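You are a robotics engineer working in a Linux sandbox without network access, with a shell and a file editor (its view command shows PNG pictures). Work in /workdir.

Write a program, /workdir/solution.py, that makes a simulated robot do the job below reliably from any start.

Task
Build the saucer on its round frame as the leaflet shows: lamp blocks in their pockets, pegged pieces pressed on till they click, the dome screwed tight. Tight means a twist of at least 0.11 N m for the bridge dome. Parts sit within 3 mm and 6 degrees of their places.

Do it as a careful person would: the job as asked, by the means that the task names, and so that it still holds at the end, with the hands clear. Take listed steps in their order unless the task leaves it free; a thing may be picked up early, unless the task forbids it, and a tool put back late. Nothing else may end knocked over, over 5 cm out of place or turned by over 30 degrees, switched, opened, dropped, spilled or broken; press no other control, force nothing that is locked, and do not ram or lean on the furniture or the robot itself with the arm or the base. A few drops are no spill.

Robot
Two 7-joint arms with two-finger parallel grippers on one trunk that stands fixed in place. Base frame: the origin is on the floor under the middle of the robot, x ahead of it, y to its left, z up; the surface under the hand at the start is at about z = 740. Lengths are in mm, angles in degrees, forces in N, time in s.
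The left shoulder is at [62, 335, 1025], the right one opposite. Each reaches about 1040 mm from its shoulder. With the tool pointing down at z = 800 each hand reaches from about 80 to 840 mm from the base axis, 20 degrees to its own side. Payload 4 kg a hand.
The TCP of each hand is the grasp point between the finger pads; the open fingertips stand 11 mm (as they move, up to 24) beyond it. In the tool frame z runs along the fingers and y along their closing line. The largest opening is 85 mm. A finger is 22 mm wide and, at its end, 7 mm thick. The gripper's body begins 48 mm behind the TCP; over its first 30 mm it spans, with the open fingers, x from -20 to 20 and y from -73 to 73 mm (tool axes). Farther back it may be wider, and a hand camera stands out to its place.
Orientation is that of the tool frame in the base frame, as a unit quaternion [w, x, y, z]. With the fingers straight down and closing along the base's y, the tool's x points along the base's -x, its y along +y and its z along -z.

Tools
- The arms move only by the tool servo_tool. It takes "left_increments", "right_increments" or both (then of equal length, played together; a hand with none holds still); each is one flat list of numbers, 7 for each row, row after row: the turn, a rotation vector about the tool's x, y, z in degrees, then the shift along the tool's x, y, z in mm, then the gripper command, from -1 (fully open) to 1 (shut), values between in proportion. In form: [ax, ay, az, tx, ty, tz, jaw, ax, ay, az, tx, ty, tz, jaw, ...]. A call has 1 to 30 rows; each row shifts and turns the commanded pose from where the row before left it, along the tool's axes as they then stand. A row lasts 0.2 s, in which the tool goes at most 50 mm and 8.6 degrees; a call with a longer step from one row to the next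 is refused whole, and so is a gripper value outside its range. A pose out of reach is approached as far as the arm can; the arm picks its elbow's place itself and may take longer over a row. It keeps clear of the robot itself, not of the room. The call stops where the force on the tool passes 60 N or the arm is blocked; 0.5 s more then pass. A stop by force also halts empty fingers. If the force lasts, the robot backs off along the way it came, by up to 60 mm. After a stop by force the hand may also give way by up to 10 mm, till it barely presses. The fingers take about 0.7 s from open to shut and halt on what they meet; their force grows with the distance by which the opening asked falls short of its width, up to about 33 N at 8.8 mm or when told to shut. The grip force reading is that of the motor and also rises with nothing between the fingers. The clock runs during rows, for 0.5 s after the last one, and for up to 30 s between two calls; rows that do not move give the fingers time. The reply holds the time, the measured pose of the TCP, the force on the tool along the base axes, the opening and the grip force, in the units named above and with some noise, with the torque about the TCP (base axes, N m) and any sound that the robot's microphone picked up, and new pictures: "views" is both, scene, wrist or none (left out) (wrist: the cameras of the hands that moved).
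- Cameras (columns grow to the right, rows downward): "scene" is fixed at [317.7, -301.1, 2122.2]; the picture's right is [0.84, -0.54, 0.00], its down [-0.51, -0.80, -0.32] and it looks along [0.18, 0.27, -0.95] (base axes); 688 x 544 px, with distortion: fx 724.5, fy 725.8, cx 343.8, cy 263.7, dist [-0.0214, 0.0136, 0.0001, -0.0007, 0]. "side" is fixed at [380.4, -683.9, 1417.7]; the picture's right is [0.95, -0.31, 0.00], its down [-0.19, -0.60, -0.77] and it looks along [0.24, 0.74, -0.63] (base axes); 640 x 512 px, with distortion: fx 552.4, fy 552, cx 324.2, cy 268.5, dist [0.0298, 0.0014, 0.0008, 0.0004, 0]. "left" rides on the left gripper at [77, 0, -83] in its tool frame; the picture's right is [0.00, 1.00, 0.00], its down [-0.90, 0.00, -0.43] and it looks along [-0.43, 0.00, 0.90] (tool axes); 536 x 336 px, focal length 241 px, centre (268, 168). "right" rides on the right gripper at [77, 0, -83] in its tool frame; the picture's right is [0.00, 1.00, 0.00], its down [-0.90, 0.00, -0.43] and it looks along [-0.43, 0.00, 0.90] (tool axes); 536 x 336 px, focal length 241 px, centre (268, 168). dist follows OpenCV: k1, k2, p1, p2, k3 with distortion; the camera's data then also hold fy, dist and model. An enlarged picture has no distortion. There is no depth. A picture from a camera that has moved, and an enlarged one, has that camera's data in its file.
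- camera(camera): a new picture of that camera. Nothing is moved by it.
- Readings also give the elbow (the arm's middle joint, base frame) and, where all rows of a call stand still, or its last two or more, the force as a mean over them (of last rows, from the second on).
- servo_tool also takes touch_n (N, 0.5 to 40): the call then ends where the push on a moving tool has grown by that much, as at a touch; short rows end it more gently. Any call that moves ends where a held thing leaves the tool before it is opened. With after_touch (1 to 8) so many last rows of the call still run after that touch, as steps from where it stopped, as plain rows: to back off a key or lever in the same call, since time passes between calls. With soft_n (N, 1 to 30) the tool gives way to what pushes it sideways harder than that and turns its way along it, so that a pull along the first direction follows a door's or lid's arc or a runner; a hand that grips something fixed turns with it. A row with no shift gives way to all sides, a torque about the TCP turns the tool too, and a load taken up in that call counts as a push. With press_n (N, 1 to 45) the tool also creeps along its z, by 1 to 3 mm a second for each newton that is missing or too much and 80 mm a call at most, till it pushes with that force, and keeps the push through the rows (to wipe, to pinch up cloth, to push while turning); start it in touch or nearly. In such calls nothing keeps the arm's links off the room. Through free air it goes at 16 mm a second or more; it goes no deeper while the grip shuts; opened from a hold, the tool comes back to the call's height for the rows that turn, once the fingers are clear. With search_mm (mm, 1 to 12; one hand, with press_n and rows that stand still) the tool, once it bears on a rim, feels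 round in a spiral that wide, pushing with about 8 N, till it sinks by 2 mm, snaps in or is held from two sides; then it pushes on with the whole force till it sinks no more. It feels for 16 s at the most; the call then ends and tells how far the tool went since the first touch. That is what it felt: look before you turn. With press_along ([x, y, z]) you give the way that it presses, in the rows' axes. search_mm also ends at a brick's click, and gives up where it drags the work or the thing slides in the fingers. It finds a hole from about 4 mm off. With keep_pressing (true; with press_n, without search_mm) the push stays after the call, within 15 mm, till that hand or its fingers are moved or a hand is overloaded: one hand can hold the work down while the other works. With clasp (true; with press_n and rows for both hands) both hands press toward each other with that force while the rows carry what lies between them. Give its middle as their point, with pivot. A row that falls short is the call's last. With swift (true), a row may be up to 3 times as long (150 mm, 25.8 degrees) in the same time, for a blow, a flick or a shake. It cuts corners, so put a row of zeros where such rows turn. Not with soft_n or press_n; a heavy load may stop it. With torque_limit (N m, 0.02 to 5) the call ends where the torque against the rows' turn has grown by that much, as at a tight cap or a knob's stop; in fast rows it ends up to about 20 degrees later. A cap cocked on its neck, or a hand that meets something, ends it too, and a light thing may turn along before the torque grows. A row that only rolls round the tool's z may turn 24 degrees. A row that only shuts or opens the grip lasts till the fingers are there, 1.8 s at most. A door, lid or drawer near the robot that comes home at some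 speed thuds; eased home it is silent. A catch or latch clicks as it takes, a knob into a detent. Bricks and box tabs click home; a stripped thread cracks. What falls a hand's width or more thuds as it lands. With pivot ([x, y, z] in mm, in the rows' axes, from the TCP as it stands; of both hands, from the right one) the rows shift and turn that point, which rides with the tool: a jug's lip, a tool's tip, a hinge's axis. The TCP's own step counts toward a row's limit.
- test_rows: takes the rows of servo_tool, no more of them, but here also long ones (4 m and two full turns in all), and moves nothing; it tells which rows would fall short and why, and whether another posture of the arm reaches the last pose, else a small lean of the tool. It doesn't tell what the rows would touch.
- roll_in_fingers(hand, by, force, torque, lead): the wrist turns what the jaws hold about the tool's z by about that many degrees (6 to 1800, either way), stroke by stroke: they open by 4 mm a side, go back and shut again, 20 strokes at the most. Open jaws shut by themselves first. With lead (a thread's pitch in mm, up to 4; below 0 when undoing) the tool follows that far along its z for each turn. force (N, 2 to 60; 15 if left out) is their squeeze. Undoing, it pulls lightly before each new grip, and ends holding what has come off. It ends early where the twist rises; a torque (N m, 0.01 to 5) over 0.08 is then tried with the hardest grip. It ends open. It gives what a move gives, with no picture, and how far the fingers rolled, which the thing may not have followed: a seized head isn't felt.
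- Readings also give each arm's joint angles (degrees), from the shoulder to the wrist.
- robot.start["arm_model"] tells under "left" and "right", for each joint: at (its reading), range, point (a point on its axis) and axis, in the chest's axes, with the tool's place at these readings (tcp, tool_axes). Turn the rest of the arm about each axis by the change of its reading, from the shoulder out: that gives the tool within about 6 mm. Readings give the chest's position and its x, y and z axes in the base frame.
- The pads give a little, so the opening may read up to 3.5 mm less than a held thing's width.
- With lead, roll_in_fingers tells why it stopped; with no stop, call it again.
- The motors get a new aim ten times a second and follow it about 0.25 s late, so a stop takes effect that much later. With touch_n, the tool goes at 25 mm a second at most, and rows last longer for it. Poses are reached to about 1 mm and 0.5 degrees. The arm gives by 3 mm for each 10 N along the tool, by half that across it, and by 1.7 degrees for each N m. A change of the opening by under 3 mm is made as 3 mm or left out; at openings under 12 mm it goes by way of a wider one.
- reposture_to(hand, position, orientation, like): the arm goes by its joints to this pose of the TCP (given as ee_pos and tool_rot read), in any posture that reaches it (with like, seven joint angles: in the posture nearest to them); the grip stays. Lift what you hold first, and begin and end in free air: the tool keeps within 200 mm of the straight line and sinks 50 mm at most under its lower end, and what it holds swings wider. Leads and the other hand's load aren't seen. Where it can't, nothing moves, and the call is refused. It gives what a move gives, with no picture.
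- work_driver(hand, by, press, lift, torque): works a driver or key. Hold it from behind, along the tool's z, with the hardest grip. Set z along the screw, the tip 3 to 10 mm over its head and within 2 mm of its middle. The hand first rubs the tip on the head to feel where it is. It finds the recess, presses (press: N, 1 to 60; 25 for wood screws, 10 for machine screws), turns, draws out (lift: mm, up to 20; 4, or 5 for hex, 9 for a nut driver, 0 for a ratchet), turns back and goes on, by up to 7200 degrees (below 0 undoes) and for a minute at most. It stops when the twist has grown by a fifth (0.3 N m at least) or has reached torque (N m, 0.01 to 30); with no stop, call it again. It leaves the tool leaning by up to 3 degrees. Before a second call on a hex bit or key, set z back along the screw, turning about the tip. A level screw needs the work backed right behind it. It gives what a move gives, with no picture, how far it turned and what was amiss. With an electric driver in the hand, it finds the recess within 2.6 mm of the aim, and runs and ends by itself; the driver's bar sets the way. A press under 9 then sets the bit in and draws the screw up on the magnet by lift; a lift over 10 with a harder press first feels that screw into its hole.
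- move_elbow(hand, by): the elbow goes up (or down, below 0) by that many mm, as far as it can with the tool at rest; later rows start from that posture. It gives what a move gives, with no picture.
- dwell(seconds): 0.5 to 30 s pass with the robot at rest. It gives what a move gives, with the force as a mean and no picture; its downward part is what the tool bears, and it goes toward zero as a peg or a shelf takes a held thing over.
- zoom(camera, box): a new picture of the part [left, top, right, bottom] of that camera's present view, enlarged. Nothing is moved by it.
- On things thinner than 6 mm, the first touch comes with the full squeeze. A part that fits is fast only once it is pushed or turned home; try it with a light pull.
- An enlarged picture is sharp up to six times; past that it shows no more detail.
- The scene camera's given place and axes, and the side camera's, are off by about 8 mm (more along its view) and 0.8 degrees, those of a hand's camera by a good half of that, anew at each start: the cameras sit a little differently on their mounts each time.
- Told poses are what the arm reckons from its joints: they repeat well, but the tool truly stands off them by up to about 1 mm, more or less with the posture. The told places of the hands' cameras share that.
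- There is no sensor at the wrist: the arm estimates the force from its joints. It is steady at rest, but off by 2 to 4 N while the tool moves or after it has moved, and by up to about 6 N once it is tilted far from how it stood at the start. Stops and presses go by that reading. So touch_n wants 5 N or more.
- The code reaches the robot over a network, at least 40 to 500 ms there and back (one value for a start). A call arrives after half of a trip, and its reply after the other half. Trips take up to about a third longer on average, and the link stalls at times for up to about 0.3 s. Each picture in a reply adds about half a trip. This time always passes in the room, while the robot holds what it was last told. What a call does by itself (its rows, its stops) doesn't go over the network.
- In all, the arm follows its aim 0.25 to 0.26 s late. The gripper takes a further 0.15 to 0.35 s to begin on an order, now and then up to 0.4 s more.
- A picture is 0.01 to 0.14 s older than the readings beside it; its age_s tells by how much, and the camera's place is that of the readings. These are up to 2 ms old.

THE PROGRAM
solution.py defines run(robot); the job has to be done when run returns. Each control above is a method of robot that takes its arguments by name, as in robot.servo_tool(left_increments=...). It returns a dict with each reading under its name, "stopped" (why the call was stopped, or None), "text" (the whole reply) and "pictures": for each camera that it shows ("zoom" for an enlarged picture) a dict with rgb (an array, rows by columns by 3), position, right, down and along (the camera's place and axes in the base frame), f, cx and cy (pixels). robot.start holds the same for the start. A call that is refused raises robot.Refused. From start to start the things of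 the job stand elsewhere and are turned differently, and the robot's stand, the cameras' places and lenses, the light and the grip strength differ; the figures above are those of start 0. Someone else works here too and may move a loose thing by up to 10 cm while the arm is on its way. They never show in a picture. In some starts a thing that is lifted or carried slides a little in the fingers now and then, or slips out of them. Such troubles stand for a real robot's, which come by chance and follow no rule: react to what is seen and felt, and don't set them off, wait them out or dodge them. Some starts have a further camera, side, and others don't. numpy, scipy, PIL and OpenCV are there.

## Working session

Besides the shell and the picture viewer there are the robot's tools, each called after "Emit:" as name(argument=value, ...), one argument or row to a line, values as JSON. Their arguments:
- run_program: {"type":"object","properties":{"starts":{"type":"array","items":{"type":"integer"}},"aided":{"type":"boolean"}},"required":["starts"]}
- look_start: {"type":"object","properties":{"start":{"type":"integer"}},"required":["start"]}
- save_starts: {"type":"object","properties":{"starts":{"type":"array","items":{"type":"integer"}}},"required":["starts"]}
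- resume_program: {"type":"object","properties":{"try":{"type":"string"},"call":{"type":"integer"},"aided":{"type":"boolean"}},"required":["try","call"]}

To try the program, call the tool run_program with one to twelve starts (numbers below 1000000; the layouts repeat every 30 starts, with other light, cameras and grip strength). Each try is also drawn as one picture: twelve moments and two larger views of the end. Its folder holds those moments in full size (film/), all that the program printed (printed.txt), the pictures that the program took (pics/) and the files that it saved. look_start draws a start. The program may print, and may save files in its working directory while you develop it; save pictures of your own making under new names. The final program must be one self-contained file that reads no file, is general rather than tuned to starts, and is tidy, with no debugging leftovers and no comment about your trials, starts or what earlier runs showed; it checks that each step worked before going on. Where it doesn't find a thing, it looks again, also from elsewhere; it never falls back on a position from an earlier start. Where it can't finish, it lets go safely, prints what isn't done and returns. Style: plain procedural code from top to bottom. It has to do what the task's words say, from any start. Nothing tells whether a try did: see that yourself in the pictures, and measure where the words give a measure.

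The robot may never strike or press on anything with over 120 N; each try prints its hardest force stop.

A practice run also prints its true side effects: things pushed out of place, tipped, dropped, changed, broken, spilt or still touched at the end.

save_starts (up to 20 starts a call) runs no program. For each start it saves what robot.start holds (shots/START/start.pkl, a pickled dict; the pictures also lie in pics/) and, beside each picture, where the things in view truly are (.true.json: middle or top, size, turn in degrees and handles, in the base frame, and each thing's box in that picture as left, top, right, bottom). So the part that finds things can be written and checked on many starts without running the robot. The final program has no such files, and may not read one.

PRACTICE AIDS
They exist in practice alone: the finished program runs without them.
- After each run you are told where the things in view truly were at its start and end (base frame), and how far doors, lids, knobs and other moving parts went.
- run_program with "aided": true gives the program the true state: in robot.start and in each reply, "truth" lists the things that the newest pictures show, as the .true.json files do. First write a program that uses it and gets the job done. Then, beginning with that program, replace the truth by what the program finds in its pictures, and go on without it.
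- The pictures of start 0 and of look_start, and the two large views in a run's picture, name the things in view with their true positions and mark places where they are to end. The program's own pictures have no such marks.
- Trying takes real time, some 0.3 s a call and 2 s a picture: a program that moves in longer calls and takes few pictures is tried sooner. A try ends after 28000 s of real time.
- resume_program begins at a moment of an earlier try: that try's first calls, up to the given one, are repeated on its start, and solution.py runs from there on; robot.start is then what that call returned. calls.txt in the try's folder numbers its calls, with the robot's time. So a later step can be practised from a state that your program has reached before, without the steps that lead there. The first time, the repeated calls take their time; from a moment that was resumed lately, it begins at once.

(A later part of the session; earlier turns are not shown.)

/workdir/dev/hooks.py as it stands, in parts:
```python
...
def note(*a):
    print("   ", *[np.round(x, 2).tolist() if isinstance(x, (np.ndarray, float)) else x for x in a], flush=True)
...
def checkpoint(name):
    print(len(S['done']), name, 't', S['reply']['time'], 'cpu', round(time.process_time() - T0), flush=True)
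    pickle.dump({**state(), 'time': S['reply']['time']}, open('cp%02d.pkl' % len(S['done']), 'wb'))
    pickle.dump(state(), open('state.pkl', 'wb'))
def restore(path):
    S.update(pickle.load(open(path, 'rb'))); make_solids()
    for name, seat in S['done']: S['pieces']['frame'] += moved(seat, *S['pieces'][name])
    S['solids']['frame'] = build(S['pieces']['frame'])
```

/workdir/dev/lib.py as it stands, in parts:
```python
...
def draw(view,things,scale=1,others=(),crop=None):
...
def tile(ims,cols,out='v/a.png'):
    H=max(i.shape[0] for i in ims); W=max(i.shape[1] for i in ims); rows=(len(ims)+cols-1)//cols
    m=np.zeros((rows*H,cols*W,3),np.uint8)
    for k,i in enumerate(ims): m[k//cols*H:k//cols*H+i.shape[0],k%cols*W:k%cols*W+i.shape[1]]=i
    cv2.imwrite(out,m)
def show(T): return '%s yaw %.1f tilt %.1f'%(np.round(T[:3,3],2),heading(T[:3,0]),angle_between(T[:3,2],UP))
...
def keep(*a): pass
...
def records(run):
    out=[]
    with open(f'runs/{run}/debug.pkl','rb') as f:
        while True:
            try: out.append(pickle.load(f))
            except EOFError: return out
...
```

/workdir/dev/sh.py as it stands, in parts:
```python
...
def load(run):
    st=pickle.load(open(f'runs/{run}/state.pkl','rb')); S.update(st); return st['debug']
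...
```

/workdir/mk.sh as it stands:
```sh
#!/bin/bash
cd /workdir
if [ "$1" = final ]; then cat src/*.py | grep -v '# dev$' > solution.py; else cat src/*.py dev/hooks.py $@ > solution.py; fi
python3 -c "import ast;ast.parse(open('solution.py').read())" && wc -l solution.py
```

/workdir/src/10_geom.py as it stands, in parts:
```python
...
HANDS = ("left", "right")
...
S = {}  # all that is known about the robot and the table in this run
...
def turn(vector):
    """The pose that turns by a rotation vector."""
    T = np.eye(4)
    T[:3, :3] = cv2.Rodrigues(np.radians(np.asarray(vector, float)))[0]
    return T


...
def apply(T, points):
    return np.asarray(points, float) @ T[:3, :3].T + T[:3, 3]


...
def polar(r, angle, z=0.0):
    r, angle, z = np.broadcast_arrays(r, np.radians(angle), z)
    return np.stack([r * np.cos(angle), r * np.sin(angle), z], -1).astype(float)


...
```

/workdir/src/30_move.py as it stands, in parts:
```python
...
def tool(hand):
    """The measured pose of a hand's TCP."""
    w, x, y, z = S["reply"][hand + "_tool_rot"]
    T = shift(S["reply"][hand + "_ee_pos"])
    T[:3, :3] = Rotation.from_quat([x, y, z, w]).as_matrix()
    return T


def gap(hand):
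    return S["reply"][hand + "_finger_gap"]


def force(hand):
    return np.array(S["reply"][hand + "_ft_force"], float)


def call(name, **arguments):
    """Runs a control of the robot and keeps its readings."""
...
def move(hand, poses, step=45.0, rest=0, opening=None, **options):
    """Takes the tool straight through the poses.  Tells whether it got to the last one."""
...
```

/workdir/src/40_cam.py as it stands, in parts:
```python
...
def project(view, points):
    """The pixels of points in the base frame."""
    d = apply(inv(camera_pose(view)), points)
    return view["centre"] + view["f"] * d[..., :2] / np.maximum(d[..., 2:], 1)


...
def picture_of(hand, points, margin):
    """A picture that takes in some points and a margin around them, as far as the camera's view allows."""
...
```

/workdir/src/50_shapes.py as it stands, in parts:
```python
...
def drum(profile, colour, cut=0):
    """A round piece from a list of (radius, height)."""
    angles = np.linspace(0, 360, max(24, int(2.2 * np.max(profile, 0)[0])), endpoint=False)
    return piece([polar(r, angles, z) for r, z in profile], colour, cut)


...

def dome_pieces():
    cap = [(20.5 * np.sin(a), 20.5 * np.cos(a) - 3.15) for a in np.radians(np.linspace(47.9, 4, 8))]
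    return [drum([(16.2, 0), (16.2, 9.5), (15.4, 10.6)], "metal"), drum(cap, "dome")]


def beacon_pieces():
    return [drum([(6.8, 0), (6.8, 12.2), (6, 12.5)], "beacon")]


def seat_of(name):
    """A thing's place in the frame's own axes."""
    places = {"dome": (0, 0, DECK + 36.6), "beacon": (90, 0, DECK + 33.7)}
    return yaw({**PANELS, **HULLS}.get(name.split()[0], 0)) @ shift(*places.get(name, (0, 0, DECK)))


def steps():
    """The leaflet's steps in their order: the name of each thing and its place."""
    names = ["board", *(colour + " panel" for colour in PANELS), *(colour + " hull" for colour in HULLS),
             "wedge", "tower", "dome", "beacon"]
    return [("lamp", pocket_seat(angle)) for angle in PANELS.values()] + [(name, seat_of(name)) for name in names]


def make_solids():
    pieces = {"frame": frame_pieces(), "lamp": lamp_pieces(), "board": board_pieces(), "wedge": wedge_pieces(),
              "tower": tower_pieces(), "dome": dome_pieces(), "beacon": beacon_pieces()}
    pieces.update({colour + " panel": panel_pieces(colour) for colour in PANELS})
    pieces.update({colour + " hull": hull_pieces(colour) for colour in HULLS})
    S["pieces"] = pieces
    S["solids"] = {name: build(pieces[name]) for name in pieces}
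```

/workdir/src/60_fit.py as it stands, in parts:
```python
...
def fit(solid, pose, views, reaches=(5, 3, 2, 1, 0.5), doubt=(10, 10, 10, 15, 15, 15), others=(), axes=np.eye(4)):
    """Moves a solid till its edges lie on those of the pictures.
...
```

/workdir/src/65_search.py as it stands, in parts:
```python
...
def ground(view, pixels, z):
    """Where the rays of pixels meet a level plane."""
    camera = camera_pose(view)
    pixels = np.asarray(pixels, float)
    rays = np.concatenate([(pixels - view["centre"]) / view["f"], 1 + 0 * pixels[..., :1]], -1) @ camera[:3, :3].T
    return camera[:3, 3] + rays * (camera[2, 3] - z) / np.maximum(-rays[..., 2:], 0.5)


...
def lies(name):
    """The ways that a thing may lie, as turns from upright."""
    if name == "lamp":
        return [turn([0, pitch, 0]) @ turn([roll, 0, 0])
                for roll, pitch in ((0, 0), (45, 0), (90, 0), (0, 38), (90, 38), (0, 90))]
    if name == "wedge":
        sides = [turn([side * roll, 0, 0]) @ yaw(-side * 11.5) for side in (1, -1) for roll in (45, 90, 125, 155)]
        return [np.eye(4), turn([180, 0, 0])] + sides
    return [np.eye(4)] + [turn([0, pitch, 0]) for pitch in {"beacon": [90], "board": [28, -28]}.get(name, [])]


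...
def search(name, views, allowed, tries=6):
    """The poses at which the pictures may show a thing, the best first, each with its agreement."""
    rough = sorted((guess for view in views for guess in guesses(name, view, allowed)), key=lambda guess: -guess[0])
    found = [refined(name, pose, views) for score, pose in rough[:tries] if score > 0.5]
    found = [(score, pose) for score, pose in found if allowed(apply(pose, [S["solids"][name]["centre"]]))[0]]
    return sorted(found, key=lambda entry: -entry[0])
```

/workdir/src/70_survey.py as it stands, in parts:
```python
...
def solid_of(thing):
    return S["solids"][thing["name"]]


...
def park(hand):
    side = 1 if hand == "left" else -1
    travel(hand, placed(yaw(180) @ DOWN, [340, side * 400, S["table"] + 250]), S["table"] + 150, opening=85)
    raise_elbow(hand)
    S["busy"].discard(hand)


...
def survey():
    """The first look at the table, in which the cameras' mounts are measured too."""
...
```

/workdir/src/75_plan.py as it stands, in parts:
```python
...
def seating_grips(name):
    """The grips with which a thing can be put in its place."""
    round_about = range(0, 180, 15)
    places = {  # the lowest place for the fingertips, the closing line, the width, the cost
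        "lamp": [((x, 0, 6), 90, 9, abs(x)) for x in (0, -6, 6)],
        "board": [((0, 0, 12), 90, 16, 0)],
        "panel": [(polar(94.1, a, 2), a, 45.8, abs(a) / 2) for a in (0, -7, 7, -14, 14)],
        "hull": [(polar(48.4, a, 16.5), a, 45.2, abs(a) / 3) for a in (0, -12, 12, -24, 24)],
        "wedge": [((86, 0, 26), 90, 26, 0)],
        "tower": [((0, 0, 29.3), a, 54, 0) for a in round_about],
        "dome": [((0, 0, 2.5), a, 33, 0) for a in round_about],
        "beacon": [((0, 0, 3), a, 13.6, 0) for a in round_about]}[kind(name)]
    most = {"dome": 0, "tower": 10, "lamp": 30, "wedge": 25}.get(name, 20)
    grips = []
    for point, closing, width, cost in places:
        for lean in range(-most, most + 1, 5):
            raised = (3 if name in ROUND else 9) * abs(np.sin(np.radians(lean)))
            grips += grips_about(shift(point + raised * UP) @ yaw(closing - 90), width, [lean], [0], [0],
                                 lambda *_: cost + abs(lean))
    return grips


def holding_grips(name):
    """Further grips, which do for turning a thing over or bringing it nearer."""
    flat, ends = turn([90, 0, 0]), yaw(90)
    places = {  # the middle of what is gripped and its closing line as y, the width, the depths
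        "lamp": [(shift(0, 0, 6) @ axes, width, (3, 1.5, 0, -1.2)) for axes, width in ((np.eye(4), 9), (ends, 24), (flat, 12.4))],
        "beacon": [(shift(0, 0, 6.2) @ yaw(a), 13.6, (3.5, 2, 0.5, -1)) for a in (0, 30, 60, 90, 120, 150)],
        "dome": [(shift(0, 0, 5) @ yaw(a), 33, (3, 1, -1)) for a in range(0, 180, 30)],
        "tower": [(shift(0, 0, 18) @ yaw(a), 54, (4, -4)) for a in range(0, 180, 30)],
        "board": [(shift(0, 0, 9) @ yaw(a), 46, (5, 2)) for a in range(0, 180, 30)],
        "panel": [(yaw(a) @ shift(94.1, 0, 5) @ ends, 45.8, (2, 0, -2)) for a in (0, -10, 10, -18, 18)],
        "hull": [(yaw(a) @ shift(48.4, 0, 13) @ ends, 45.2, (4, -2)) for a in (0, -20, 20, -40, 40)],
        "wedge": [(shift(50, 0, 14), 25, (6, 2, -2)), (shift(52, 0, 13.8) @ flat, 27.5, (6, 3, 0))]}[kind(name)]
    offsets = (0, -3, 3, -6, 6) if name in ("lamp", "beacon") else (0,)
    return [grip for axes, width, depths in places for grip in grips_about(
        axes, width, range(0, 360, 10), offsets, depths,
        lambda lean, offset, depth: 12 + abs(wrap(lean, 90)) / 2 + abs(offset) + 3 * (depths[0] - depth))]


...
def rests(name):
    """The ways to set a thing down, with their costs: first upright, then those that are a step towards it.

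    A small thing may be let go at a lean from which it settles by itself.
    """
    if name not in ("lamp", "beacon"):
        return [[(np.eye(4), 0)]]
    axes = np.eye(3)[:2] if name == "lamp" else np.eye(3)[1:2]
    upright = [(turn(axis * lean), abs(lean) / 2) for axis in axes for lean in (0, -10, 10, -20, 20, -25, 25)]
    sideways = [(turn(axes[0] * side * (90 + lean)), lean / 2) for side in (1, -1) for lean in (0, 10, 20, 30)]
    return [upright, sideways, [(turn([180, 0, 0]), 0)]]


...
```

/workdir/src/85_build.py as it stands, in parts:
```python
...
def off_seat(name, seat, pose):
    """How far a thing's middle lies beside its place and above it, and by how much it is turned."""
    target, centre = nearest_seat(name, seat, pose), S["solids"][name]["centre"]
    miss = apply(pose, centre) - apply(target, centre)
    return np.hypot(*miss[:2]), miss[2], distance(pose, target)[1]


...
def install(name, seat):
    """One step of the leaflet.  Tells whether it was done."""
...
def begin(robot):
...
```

View /workdir/v/a.png

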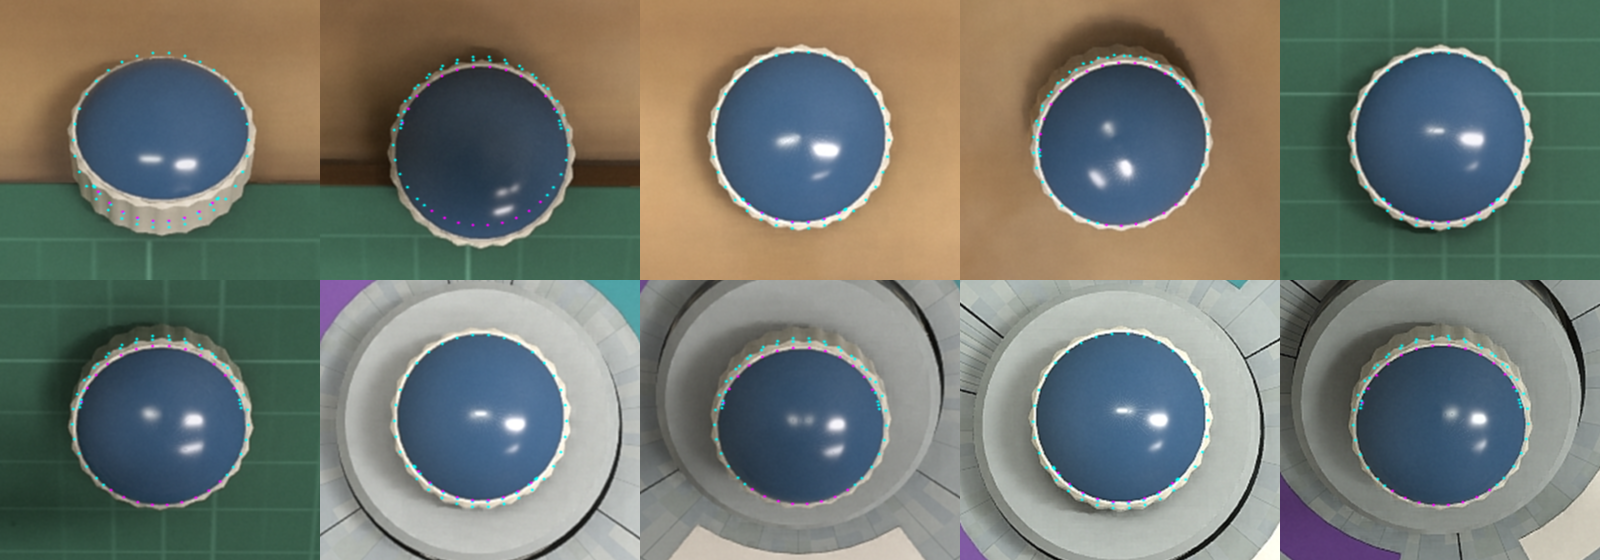

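```bash
cd /workdir/dev && cat > t22.py <<'E'
exec(open('lib.py').read()); exec(open('dev/pf2.py').read())
make_solids()
R=records('015_start4')
# circle of blue/white border in each view
def border(v,c0):
    rgb=cv2.GaussianBlur(v['rgb'].astype(np.float32),(0,0),1)
    cu=project(v,c0); pts=[]
    for a in np.radians(np.arange(0,360,4)):
        rs=np.arange(30,110,.25); P=cu+rs[:,None]*[np.cos(a),np.sin(a)]
        c=cv2.remap(rgb,P[None].astype(np.float32),None,cv2.INTER_LINEAR)[0]
        b=c[:,0]-c[:,2]*0.85
        g=np.gradient(c[:,0]); i0=np.argmax(b>0); lo=max(i0-20,0); i=lo+np.argmax(g[lo:i0+12]); pts.append(P[i])
    return np.array(pts)
from scipy.optimize import least_squares
for i in (193,197,205,215):
    r=R[i]; S['mount']=r[-1]['mount']; c=r[3][0][1][:3,3]+[0,0,10]
    B=[border(v,c) for v in r[2]]
    def res(p): return np.concatenate([np.hypot(*(ground(v,b,p[2])[:,:2]-p[:2]).T)-p[3] for v,b in zip(r[2],B)])
    o=least_squares(res,[*c,15],loss='cauchy',f_scale=.1); print(i,o.x,np.median(np.abs(o.fun)))
    if i==197:
        ims=[]
        for v in r[2]:
            im=cv2.resize(v['rgb'][:,:,::-1],None,fx=4,fy=4,interpolation=cv2.INTER_CUBIC)
            for rad,dz,col in ((o.x[3],0,(255,0,255)),(16,0,(0,255,0)),(16,-10,(0,0,255)),(16,-8,(255,255,0))):
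                for u in project(v,o.x[:3]+polar(rad,np.arange(0,360,5),dz)): cv2.circle(im,tuple(((u+.5)*4).astype(int).tolist()),1,col,-1)
            u=(project(v,o.x[:3])+.5)*4
            ims.append(cv2.getRectSubPix(im,(760,760),(float(u[0]),float(u[1]))))
        tile(ims,2)
E
python3 t22.py
```

```text
193 [ 818.28 -320.86  749.4    14.84] 0.110976650706891
197 [ 490.   -107.54  759.22   14.85] 0.07887550707088753
205 [620.84  11.68 803.64  14.89] 0.04790620812292534
215 [486.17 109.29 805.38  14.96] 0.04138893011526612
```

View /workdir/v/a.png

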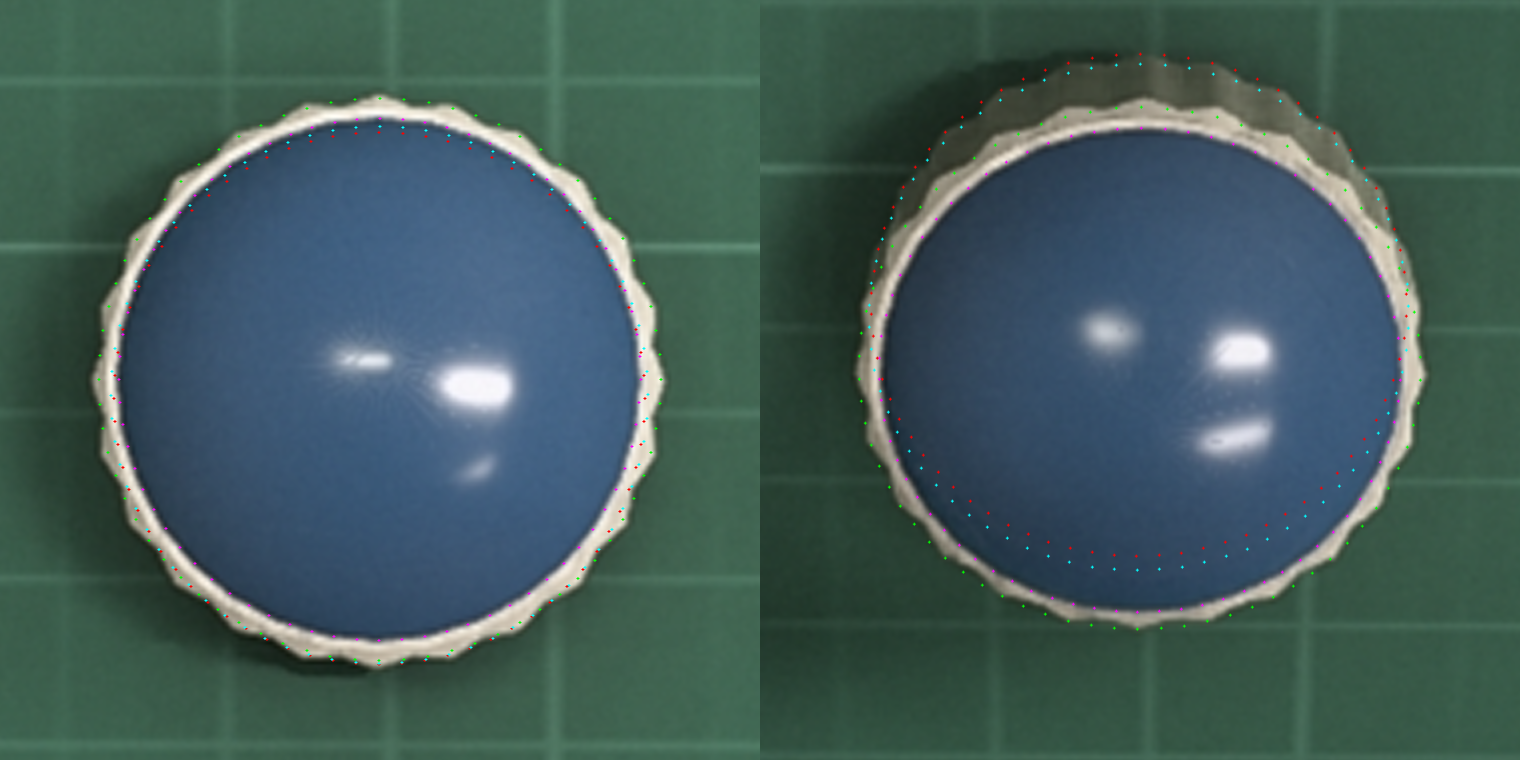

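```bash
cd /workdir && python3 - <<'E'
import re
p='src/50_shapes.py'; s=open(p).read()
a=s.index('def dome_pieces'); b=s.index('def beacon_pieces')
s=s[:a]+'''def dome_pieces():
    cap = [(19.4 * np.sin(a), 19.4 * np.cos(a) - 2.4) for a in np.radians(np.linspace(50.2, 4, 8))]
    return [drum([(16, 0), (16, 9.3)], "metal"), drum(cap, "dome")]


'''+s[b:]
open(p,'w').write(s)
p='src/65_search.py'; s=open(p).read()
s=s.replace('''    return [np.eye(4)] + [turn([0, pitch, 0]) for pitch in {"beacon": [90], "board": [28, -28]}.get(name, [])]''','''    pitches = {"beacon": [45, 90], "board": [28, -28], "dome": [18, 33], "tower": [16]}.get(name, [])
    return [np.eye(4)] + [turn([0, pitch, 0]) for pitch in pitches]''')
open(p,'w').write(s)
E
cd dev && cat > t23.py <<'E'
exec(open('lib.py').read())
make_solids()
R=records('015_start4')
st=pickle.load(open('runs/015_start4/cp18.pkl','rb'))
S.update({k:st[k] for k in ('mat','cast','table','frame','mount')})
ims=[]
for i in (188,193,197,205,215):
    r=R[i]; c=r[3][0][1][:3,3]
    if i>200: S['table']+=44.6
    f=search('dome',r[2],lambda p:np.hypot(*(p-c)[:,:2].T)<28,tries=8)
    S['table']=st['table']
    print(i,[(round(a,2),show(b)) for a,b in f[:3]])
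    for v in r[2]: ims.append(draw(v,[(S['solids']['dome'],f[0][1])],1.3,crop=(320,280)))
tile(ims,5)
E
python3 t23.py; grep -n -B3 -A3 "918\.[01]" ../runs/015_start4/calls.txt | cut -c1-200
```

```text
188 [(np.float64(0.79), '[ 753.72 -320.73  747.08] yaw 20.5 tilt 29.1'), (np.float64(0.78), '[ 753.69 -320.57  746.96] yaw -33.5 tilt 29.3'), (np.float64(0.59), '[ 754.27 -320.87  742.97] yaw 10.6 tilt 10.4')]
193 [(np.float64(0.83), '[ 818.31 -320.87  739.5 ] yaw -0.4 tilt 0.3'), (np.float64(0.83), '[ 818.28 -320.88  739.48] yaw -0.4 tilt 0.2'), (np.float64(0.79), '[ 818.95 -321.8   740.32] yaw 104.9 tilt 7.8')]
197 [(np.float64(0.88), '[ 489.98 -107.6   749.19] yaw -0.7 tilt 0.2'), (np.float64(0.88), '[ 489.99 -107.58  749.2 ] yaw -0.4 tilt 0.2'), (np.float64(0.87), '[ 489.97 -107.43  749.28] yaw -55.3 tilt 0.8')]
205 [(np.float64(0.75), '[621.66  11.65 794.94] yaw 0.1 tilt 6.7'), (np.float64(0.64), '[619.31  11.73 797.8 ] yaw -0.3 tilt 6.4'), (np.float64(0.59), '[618.48  14.09 800.48] yaw -58.2 tilt 20.5')]
215 [(np.float64(0.77), '[486.2  108.61 794.4 ] yaw -0.7 tilt 3.1'), (np.float64(0.77), '[486.99 110.2  796.02] yaw -116.2 tilt 9.6'), (np.float64(0.77), '[486.99 110.21 796.03] yaw -116.1 tilt 9.7')]
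480-480 912.9 s servo_tool
481-481 914.5 s servo_tool
482-482 916.3 s servo_tool
483:483 918.1 s servo_tool
484-484 918.2 s zoom
485-485 923.4 s servo_tool
486-486 923.5 s zoom
```

View /workdir/v/a.png

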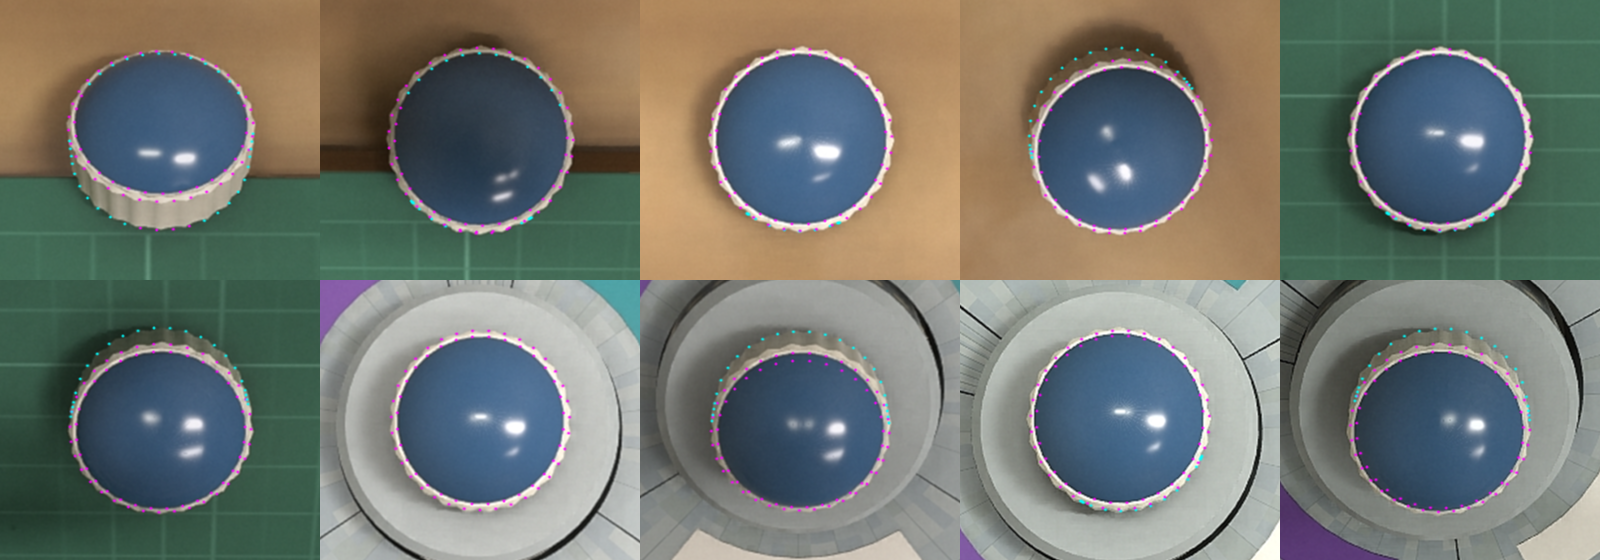

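```bash
cd /workdir && cat > dev/resume.py <<'E'

def run(robot):
    S.clear(); restore(CP); S.update(robot=robot, reply={**dict(robot.start)})
    for name, seat in steps()[len(S["done"]):][:NSTEPS]:
        checkpoint(name)
        if not install(name, seat):
            break
    for hand in HANDS:
        park(hand)
    print("left", [name for name, _ in steps()[len(S["done"]):]])
E
cat > dev/x_screw.py <<'E'

CP='/workdir/runs/015_start4/cp18.pkl'; NSTEPS=2
def screw(thing, low):
    hand = thing["hand"]; solid=solid_of(thing); seat=seat_of('dome')
    pose=tool(hand)@thing['held']
    def look():
        nonlocal pose
        view = picture_of(hand, apply(pose, solid["points"]), 35)
        p, met, _ = fit(solid, pose, [view], (2, 1, 0.5), (.3, .3, 3, 1, 1, 1), [(S["solids"]["frame"], S["frame"])])
        pose=p
        keep('screw',view,p)
        note('dome', met, off_seat('dome',seat,p))
    look()
    def roll(**k):
        r = call("roll_in_fingers", hand=hand, **k)
        note("roll", k, [l for l in r["text"].splitlines() if not l.startswith(("left", "right", "chest"))], tool(hand)[:3, 3] - low[:3, 3], gap(hand), force(hand), r[hand + "_wrist_torque"])
        look()
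        return r
    for _ in range(8):
        if roll(by=320, force=20, torque=0.15, lead=1.0)['stopped']: break
    S["aim"][hand] = tool(hand)
    move(hand,[low],step=2,rest=2)
    for t in (.15,.2,.25,.3,.4,.5,.7,1.0):
        roll(by=90, force=20, torque=t, lead=1.0)
    S["aim"][hand] = tool(hand)
E
./mk.sh dev/resume.py dev/x_screw.py
```

```text
1984 solution.py
```

Emit:
resume_program(
  try="015_start4",
  call=483,
)

```text
start 4: the program ran to its end; ended at 1220 s after 134 calls; force stops 0; side effects: none; picture: runs/016_start4/film.png
truly, at the start (base frame, mm): window lamp block middle [455.0, 89.0, 756.0], turned -89.0 degrees; window lamp block middle [419.0, -57.0, 744.0], turned 104.0 degrees; window lamp block middle [456.0, 31.0, 756.0], turned 0.0 degrees; window lamp block middle [457.0, -101.0, 756.0], turned -89.0 degrees; window lamp block middle [508.0, -221.0, 756.0], turned 47.0 degrees; window lamp block middle [488.0, -161.0, 756.0], turned 55.0 degrees; bridge tower middle [657.0, -400.0, 768.0], turned -127.0 degrees; red hatch deck panel middle [588.0, 224.0, 757.0], turned -126.0 degrees; yellow hatch deck panel middle [485.0, 363.0, 757.0], turned 178.0 degrees; blue hatch deck panel middle [684.0, 357.0, 757.0], turned 115.0 degrees; green hatch deck panel middle [586.0, 368.0, 757.0], turned 64.0 degrees; orange hatch deck panel middle [734.0, 188.0, 757.0], turned -94.0 degrees; black hatch deck panel middle [490.0, 220.0, 757.0], turned -53.0 degrees; purple band hull piece middle [710.0, -215.0, 764.0], turned -101.0 degrees; white band hull piece middle [416.0, -207.0, 761.0], turned -82.0 degrees; teal band hull piece middle [587.0, -205.0, 764.0], turned -22.0 degrees
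truly, at the end (base frame, mm): window lamp block middle [693.0, 71.0, 759.0], turned -50.0 degrees; window lamp block middle [538.0, -33.0, 759.0], turned 118.0 degrees; window lamp block middle [611.0, -83.0, 759.0], turned -6.0 degrees; window lamp block middle [692.0, -50.0, 760.0], turned 50.0 degrees; window lamp block middle [611.0, 104.0, 759.0], turned 6.0 degrees; window lamp block middle [538.0, 55.0, 759.0], turned 62.0 degrees; bridge tower middle [616.0, 5.0, 797.0], turned -128.0 degrees; red hatch deck panel middle [692.0, 72.0, 766.0], turned -90.0 degrees; yellow hatch deck panel middle [610.0, 99.0, 765.0], turned -90.0 degrees; blue hatch deck panel middle [539.0, 61.0, 770.0], turned -96.0 degrees; green hatch deck panel middle [586.0, 368.0, 757.0], turned 64.0 degrees; orange hatch deck panel middle [615.0, -70.0, 775.0], turned -80.0 degrees; black hatch deck panel middle [696.0, -72.0, 765.0], turned -90.0 degrees; purple band hull piece middle [632.0, 48.0, 805.0], turned -94.0 degrees; white band hull piece middle [402.0, -208.0, 758.0], turned -82.0 degrees; teal band hull piece middle [611.0, 49.0, 776.0], turned 125.0 degrees
18 dome t 971.3 cpu 1
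    inspect dome right 0.76 [0.76, 0.59, 0.59, 0.58, 0.58, 0.58, 0.56, 0.51] [756.56, -320.69, 752.79] 30.57
dome: no way to grip it was found
    inspect dome right 0.76 [0.75, 0.6, 0.59, 0.58, 0.58, 0.56, 0.56, 0.55] [756.38, -320.96, 752.89] 29.99
dome: no way to grip it was found
    frame 0.4 [619.88, 11.0, 751.1] -0.75
    inspect dome right 0.75 [0.75, 0.59, 0.58, 0.58, 0.58, 0.57, 0.57, 0.54] [756.65, -320.92, 752.42] 29.81
    found dome 0.69 [756.67, -320.97, 752.47] 29.65
    found beacon 0.88 [912.89, -266.24, 744.45] 1.27
    inspect dome right 0.73 [0.73, 0.59, 0.59, 0.59, 0.58, 0.58, 0.57, 0.53] [756.38, -320.81, 752.65] 30.45
dome: no way to grip it was found
    inspect dome right 0.77 [0.77, 0.59, 0.59, 0.58, 0.57, 0.57, 0.55, 0.54] [756.56, -321.08, 753.27] 30.18
dome: no way to grip it was found
    frame 0.41 [621.54, 11.43, 751.81] 0.45
    found dome 0.71 [756.89, -321.1, 752.73] 32.24
    found beacon 0.86 [913.14, -266.14, 744.53] 0.76
    inspect dome right 0.75 [0.75, 0.6, 0.6, 0.59, 0.58, 0.57, 0.57, 0.54] [756.56, -321.09, 752.93] 30.28
dome: no way to grip it was found
    inspect dome right 0.78 [0.78, 0.6, 0.59, 0.58, 0.58, 0.57, 0.56, 0.55] [756.77, -320.81, 752.94] 29.68
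dome: no way to grip it was found
    frame 0.36 [616.78, 13.24, 748.54] -2.84
    found dome 0.72 [756.76, -320.1, 752.58] 30.48
    found beacon 0.87 [912.6, -266.07, 745.0] 1.86
    inspect dome right 0.75 [0.75, 0.59, 0.59, 0.58, 0.58, 0.57, 0.56, 0.54] [756.43, -320.95, 752.3] 30.03
dome: no way to grip it was found
    inspect dome right 0.74 [0.74, 0.6, 0.59, 0.59, 0.58, 0.57, 0.55, 0.54] [756.43, -320.69, 753.07] 30.51
dome: no way to grip it was found
    frame 0.36 [618.84, 15.07, 748.65] 0.13
    inspect dome right 0.76 [0.76, 0.59, 0.58, 0.58, 0.56, 0.56, 0.55, 0.53] [756.66, -320.86, 752.69] 29.74
    found dome 0.7 [756.67, -320.89, 752.7] 29.7
    found beacon 0.86 [912.94, -266.55, 744.59] 0.7
    inspect dome right 0.74 [0.74, 0.6, 0.59, 0.59, 0.59, 0.58, 0.58, 0.57] [756.46, -320.82, 752.76] 30.56
dome: no way to grip it was found
    inspect dome right 0.73 [0.73, 0.58, 0.58, 0.57, 0.57, 0.56, 0.55, 0.54] [756.46, -321.03, 752.29] 30.4
dome: no way to grip it was found
left ['dome', 'beacon']
```

```bash
cd /workdir && python3 - <<'E'
p='src/75_plan.py'; s=open(p).read()
s=s.replace('''33, (3, 1, -1)) for a in range(0, 180, 30)],''','''32, (3, 1, -1, -2)) for a in range(0, 180, 30)],''')
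s=s.replace('''"dome": [((0, 0, 2.5), a, 33, 0) for a in round_about],''','''"dome": [((0, 0, 2.5), a, 32, 0) for a in round_about],''')
s=s.replace('''if name in ("lamp", "beacon") else (0,)
    return [grip''','''if name in ("lamp", "beacon", "dome") else (0,)
    return [grip''')
s=s.replace('''    if name not in ("lamp", "beacon"):
        return [[(np.eye(4), 0)]]
    axes''','''    if name not in ("lamp", "beacon"):
        leans = (10, -10, 20, -20) if name in ("dome", "board") else (8, -8)
        return [[(np.eye(4), 0)], [(turn(axis * lean), abs(lean)) for axis in np.eye(3)[:2] for lean in leans]]
    axes''')
open(p,'w').write(s)
E
cat > dev/only.py <<'E'

all_steps=steps
def steps():
    a=all_steps(); first=[x for n in FIRST for x in a if x[0]==n]
    return first+[x for x in a if x[0] not in FIRST]
def run(robot):
    begin(robot); survey()
    for name, seat in steps():
        if name not in FIRST: break
        checkpoint(name)
        if not install(name, seat): break
    for hand in HANDS: park(hand)
    print("done", [name for name, _ in S["done"]])
E
sed -i "s#^CP=.*#FIRST=['tower','dome']#" dev/x_screw.py; ./mk.sh dev/only.py dev/x_screw.py
```

```text
1988 solution.py
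```

Emit:
run_program(
  starts=[4,0],
)

```text
start 4: the program ran to its end; ended at 563 s after 174 calls; force stops 0; side effects: none; picture: runs/017_start4/film.png
truly, at the start (base frame, mm): window lamp block middle [455.0, 89.0, 756.0], turned -89.0 degrees; window lamp block middle [419.0, -57.0, 744.0], turned 104.0 degrees; window lamp block middle [456.0, 31.0, 756.0], turned 0.0 degrees; window lamp block middle [457.0, -101.0, 756.0], turned -89.0 degrees; window lamp block middle [508.0, -221.0, 756.0], turned 47.0 degrees; window lamp block middle [488.0, -161.0, 756.0], turned 55.0 degrees; bridge tower middle [657.0, -400.0, 768.0], turned -127.0 degrees; red hatch deck panel middle [588.0, 224.0, 757.0], turned -126.0 degrees; yellow hatch deck panel middle [485.0, 363.0, 757.0], turned 178.0 degrees; blue hatch deck panel middle [684.0, 357.0, 757.0], turned 115.0 degrees; green hatch deck panel middle [586.0, 368.0, 757.0], turned 64.0 degrees; orange hatch deck panel middle [734.0, 188.0, 757.0], turned -94.0 degrees; black hatch deck panel middle [490.0, 220.0, 757.0], turned -53.0 degrees; purple band hull piece middle [710.0, -215.0, 764.0], turned -101.0 degrees; white band hull piece middle [416.0, -207.0, 761.0], turned -82.0 degrees; teal band hull piece middle [587.0, -205.0, 764.0], turned -22.0 degrees
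truly, at the end (base frame, mm): window lamp block middle [455.0, 89.0, 756.0], turned -89.0 degrees; window lamp block middle [419.0, -57.0, 744.0], turned 104.0 degrees; window lamp block middle [456.0, 31.0, 756.0], turned 0.0 degrees; window lamp block middle [457.0, -101.0, 756.0], turned -89.0 degrees; window lamp block middle [508.0, -221.0, 756.0], turned 47.0 degrees; window lamp block middle [488.0, -161.0, 756.0], turned 55.0 degrees; bridge tower middle [621.0, 11.0, 776.0], turned -121.0 degrees; red hatch deck panel middle [588.0, 224.0, 757.0], turned -126.0 degrees; yellow hatch deck panel middle [485.0, 363.0, 757.0], turned 178.0 degrees; blue hatch deck panel middle [684.0, 357.0, 757.0], turned 115.0 degrees; green hatch deck panel middle [586.0, 368.0, 757.0], turned 64.0 degrees; orange hatch deck panel middle [734.0, 187.0, 757.0], turned -93.0 degrees; black hatch deck panel middle [490.0, 220.0, 757.0], turned -53.0 degrees; purple band hull piece middle [710.0, -215.0, 764.0], turned -101.0 degrees; white band hull piece middle [403.0, -208.0, 758.0], turned -82.0 degrees; teal band hull piece middle [587.0, -205.0, 764.0], turned -22.0 degrees
'lead': 1.0} ['time: 477.3', 'fingers rolled: 2.0', 'strokes: 2', 'stopped: the twist at the wrist rose to the torque asked for'] [-0.21, 1.16, 2.83] 47.3 [-2.3, 0.0, -0.9] [-0.06, -0.35, -0.06]
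    dome 0.83 (np.float64(0.5206660667242473), np.float64(1.4183307974317358), np.float64(0.3054548198029453))
    !! stopped roll_in_fingers the twist at the wrist rose to the torque asked for
    roll {'by': 90, 'force': 20, 'torque': 0.3, 'lead': 1.0} ['time: 489.2', 'fingers rolled: 1.0', 'strokes: 2', 'stopped: the twist at the wrist rose to the torque asked for'] [-0.21, 1.16, 3.33] 47.3 [-2.9, -0.5, -1.1] [-0.02, -0.54, -0.26]
    dome 0.82 (np.float64(0.4962415758452247), np.float64(0.956687520695823), np.float64(0.3252687973097439))
    !! stopped roll_in_fingers the twist at the wrist rose to the torque asked for
    roll {'by': 90, 'force': 20, 'torque': 0.4, 'lead': 1.0} ['time: 502.0', 'fingers rolled: 2.0', 'strokes: 2', 'stopped: the twist at the wrist rose to the torque asked for'] [0.09, 1.76, 3.83] 46.4 [-1.5, -1.0, -0.4] [0.1, -0.28, -0.1]
    dome 0.79 (np.float64(0.47040534565294845), np.float64(1.079434118377094), np.float64(0.38767424796506056))
    !! stopped roll_in_fingers the twist at the wrist rose to the torque asked for
    roll {'by': 90, 'force': 20, 'torque': 0.5, 'lead': 1.0} ['time: 521.8', 'fingers rolled: 22.0', 'strokes: 2', 'stopped: the twist at the wrist rose to the torque asked for'] [0.69, 2.06, 4.63] 47.3 [-2.9, 0.1, -0.7] [-0.04, -0.46, -0.1]
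    dome 0.9 (np.float64(0.41929411761915614), np.float64(0.9143426846768534), np.float64(0.2746381048427405))
    !! stopped roll_in_fingers the grip shut on nothing
    roll {'by': 90, 'force': 20, 'torque': 0.7, 'lead': 1.0} ['time: 547.3', 'fingers rolled: 60.0', 'strokes: 1', 'stopped: the grip shut on nothing'] [-0.11, -0.34, 16.03] 0.0 [-1.7, 1.0, -0.3] [-0.27, -0.34, -0.11]
    dome 0.52 (np.float64(0.42075247241562386), np.float64(1.2726225033630953), np.float64(0.27519632421458756))
    !! stopped roll_in_fingers the jaws are shut, and hold nothing
    roll {'by': 90, 'force': 20, 'torque': 1.0, 'lead': 1.0} ['time: 549.6', 'fingers rolled: 0.0', 'strokes: 0', 'stopped: the jaws are shut, and hold nothing'] [0.09, -0.34, 16.03] 0.0 [-1.6, 1.0, -0.9] [-0.25, -0.34, -0.12]
    dome 0.51 (np.float64(0.4380632314436859), np.float64(1.9967143590595242), np.float64(0.25014187140998717))
    frame 0.82 [0.65, 0.55, 0.19] -0.43
    placed 0.94 0.2 0.64 0.52
done ['tower', 'dome']

start 0: the program ran to its end; ended at 683 s after 227 calls; force stops 0; side effects: none; picture: runs/017_start0/film.png
truly, at the start (base frame, mm): window lamp block middle [469.0, 439.0, 744.0], turned 80.0 degrees; window lamp block middle [466.0, -70.0, 744.0], turned 56.0 degrees; window lamp block middle [459.0, 154.0, 744.0], turned 37.0 degrees; window lamp block middle [498.0, 73.0, 756.0], turned -156.0 degrees; window lamp block middle [483.0, -9.0, 756.0], turned -59.0 degrees; window lamp block middle [517.0, 159.0, 756.0], turned -134.0 degrees; bridge tower middle [688.0, -330.0, 768.0], turned 158.0 degrees; red hatch deck panel middle [638.0, 274.0, 757.0], turned -126.0 degrees; yellow hatch deck panel middle [535.0, 413.0, 757.0], turned 178.0 degrees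; blue hatch deck panel middle [790.0, 458.0, 757.0], turned 88.0 degrees; green hatch deck panel middle [642.0, 480.0, 757.0], turned 106.0 degrees; orange hatch deck panel middle [731.0, 270.0, 757.0], turned 8.0 degrees; black hatch deck panel middle [502.0, 271.0, 757.0], turned 73.0 degrees; purple band hull piece middle [774.0, -177.0, 764.0], turned 90.0 degrees; white band hull piece middle [539.0, -155.0, 764.0], turned 87.0 degrees; teal band hull piece middle [637.0, -155.0, 764.0], turned -22.0 degrees
truly, at the end (base frame, mm): window lamp block middle [469.0, 439.0, 744.0], turned 80.0 degrees; window lamp block middle [466.0, -70.0, 744.0], turned 56.0 degrees; window lamp block middle [459.0, 154.0, 744.0], turned 37.0 degrees; window lamp block middle [498.0, 73.0, 756.0], turned -155.0 degrees; window lamp block middle [483.0, -9.0, 756.0], turned -59.0 degrees; window lamp block middle [517.0, 159.0, 756.0], turned -134.0 degrees; bridge tower middle [671.0, 60.0, 776.0], turned -142.0 degrees; red hatch deck panel middle [638.0, 274.0, 757.0], turned -126.0 degrees; yellow hatch deck panel middle [535.0, 413.0, 757.0], turned 178.0 degrees; blue hatch deck panel middle [790.0, 459.0, 757.0], turned 89.0 degrees; green hatch deck panel middle [642.0, 480.0, 757.0], turned 105.0 degrees; orange hatch deck panel middle [731.0, 270.0, 757.0], turned 8.0 degrees; black hatch deck panel middle [502.0, 271.0, 757.0], turned 73.0 degrees; purple band hull piece middle [774.0, -177.0, 764.0], turned 90.0 degrees; white band hull piece middle [540.0, -155.0, 764.0], turned 87.0 degrees; teal band hull piece middle [637.0, -155.0, 764.0], turned -22.0 degrees
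, np.float64(0.5024858896972245))
    !! stopped roll_in_fingers the twist at the wrist rose to the torque asked for
    roll {'by': 90, 'force': 20, 'torque': 0.25, 'lead': 1.0} ['time: 607.3', 'fingers rolled: 1.0', 'strokes: 2', 'stopped: the twist at the wrist rose to the torque asked for'] [-0.44, -0.74, 1.73] 47.1 [0.9, -0.3, -1.3] [0.02, 0.09, 0.21]
    dome 0.62 (np.float64(1.4961002239226808), np.float64(2.506707989429515), np.float64(0.6366121227579465))
    !! stopped roll_in_fingers the twist at the wrist rose to the torque asked for
    roll {'by': 90, 'force': 20, 'torque': 0.3, 'lead': 1.0} ['time: 619.6', 'fingers rolled: 1.0', 'strokes: 2', 'stopped: the twist at the wrist rose to the torque asked for'] [-0.24, -0.74, 2.53] 47.1 [2.0, -0.2, -1.4] [0.01, 0.39, 0.15]
    dome 0.66 (np.float64(1.462692527211921), np.float64(2.3771908985899017), np.float64(0.8125033891430722))
    !! stopped roll_in_fingers the twist at the wrist rose to the torque asked for
    roll {'by': 90, 'force': 20, 'torque': 0.4, 'lead': 1.0} ['time: 632.4', 'fingers rolled: 1.0', 'strokes: 2', 'stopped: the twist at the wrist rose to the torque asked for'] [-0.04, -0.34, 3.23] 46.4 [0.6, 1.6, -2.3] [-0.24, 0.13, 0.16]
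    dome 0.59 (np.float64(1.4353448257655204), np.float64(2.5101142751841508), np.float64(0.9029868648515368))
    roll {'by': 90, 'force': 20, 'torque': 0.5, 'lead': 1.0} ['time: 641.5', 'fingers rolled: 90.0', 'strokes: 2'] [-0.04, 0.96, 3.93] 47.1 [0.6, -1.6, -2.6] [0.25, 0.13, 0.07]
    dome 0.39 (np.float64(1.4332178527664488), np.float64(2.4934458654618084), np.float64(0.9005367869882317))
    !! stopped roll_in_fingers the grip shut on nothing
    roll {'by': 90, 'force': 20, 'torque': 0.7, 'lead': 1.0} ['time: 667.3', 'fingers rolled: 60.0', 'strokes: 1', 'stopped: the grip shut on nothing'] [-0.34, 2.56, 15.63] 0.0 [0.3, 0.2, 0.5] [0.13, 0.09, 0.14]
    dome 0.76 (np.float64(1.4070610151226715), np.float64(2.7619875832062917), np.float64(0.8084230534399824))
    !! stopped roll_in_fingers the jaws are shut, and hold nothing
    roll {'by': 90, 'force': 20, 'torque': 1.0, 'lead': 1.0} ['time: 669.8', 'fingers rolled: 0.0', 'strokes: 0', 'stopped: the jaws are shut, and hold nothing'] [-0.14, 2.36, 15.63] 0.0 [0.5, 0.0, -0.1] [0.12, 0.09, 0.13]
    dome 0.76 (np.float64(1.3955851636575312), np.float64(2.8670856543167247), np.float64(0.699116918484291))
    frame 0.8 [-0.04, -0.11, 0.28] -0.36
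    placed 0.92 0.07 0.57 0.55
done ['tower', 'dome']
```

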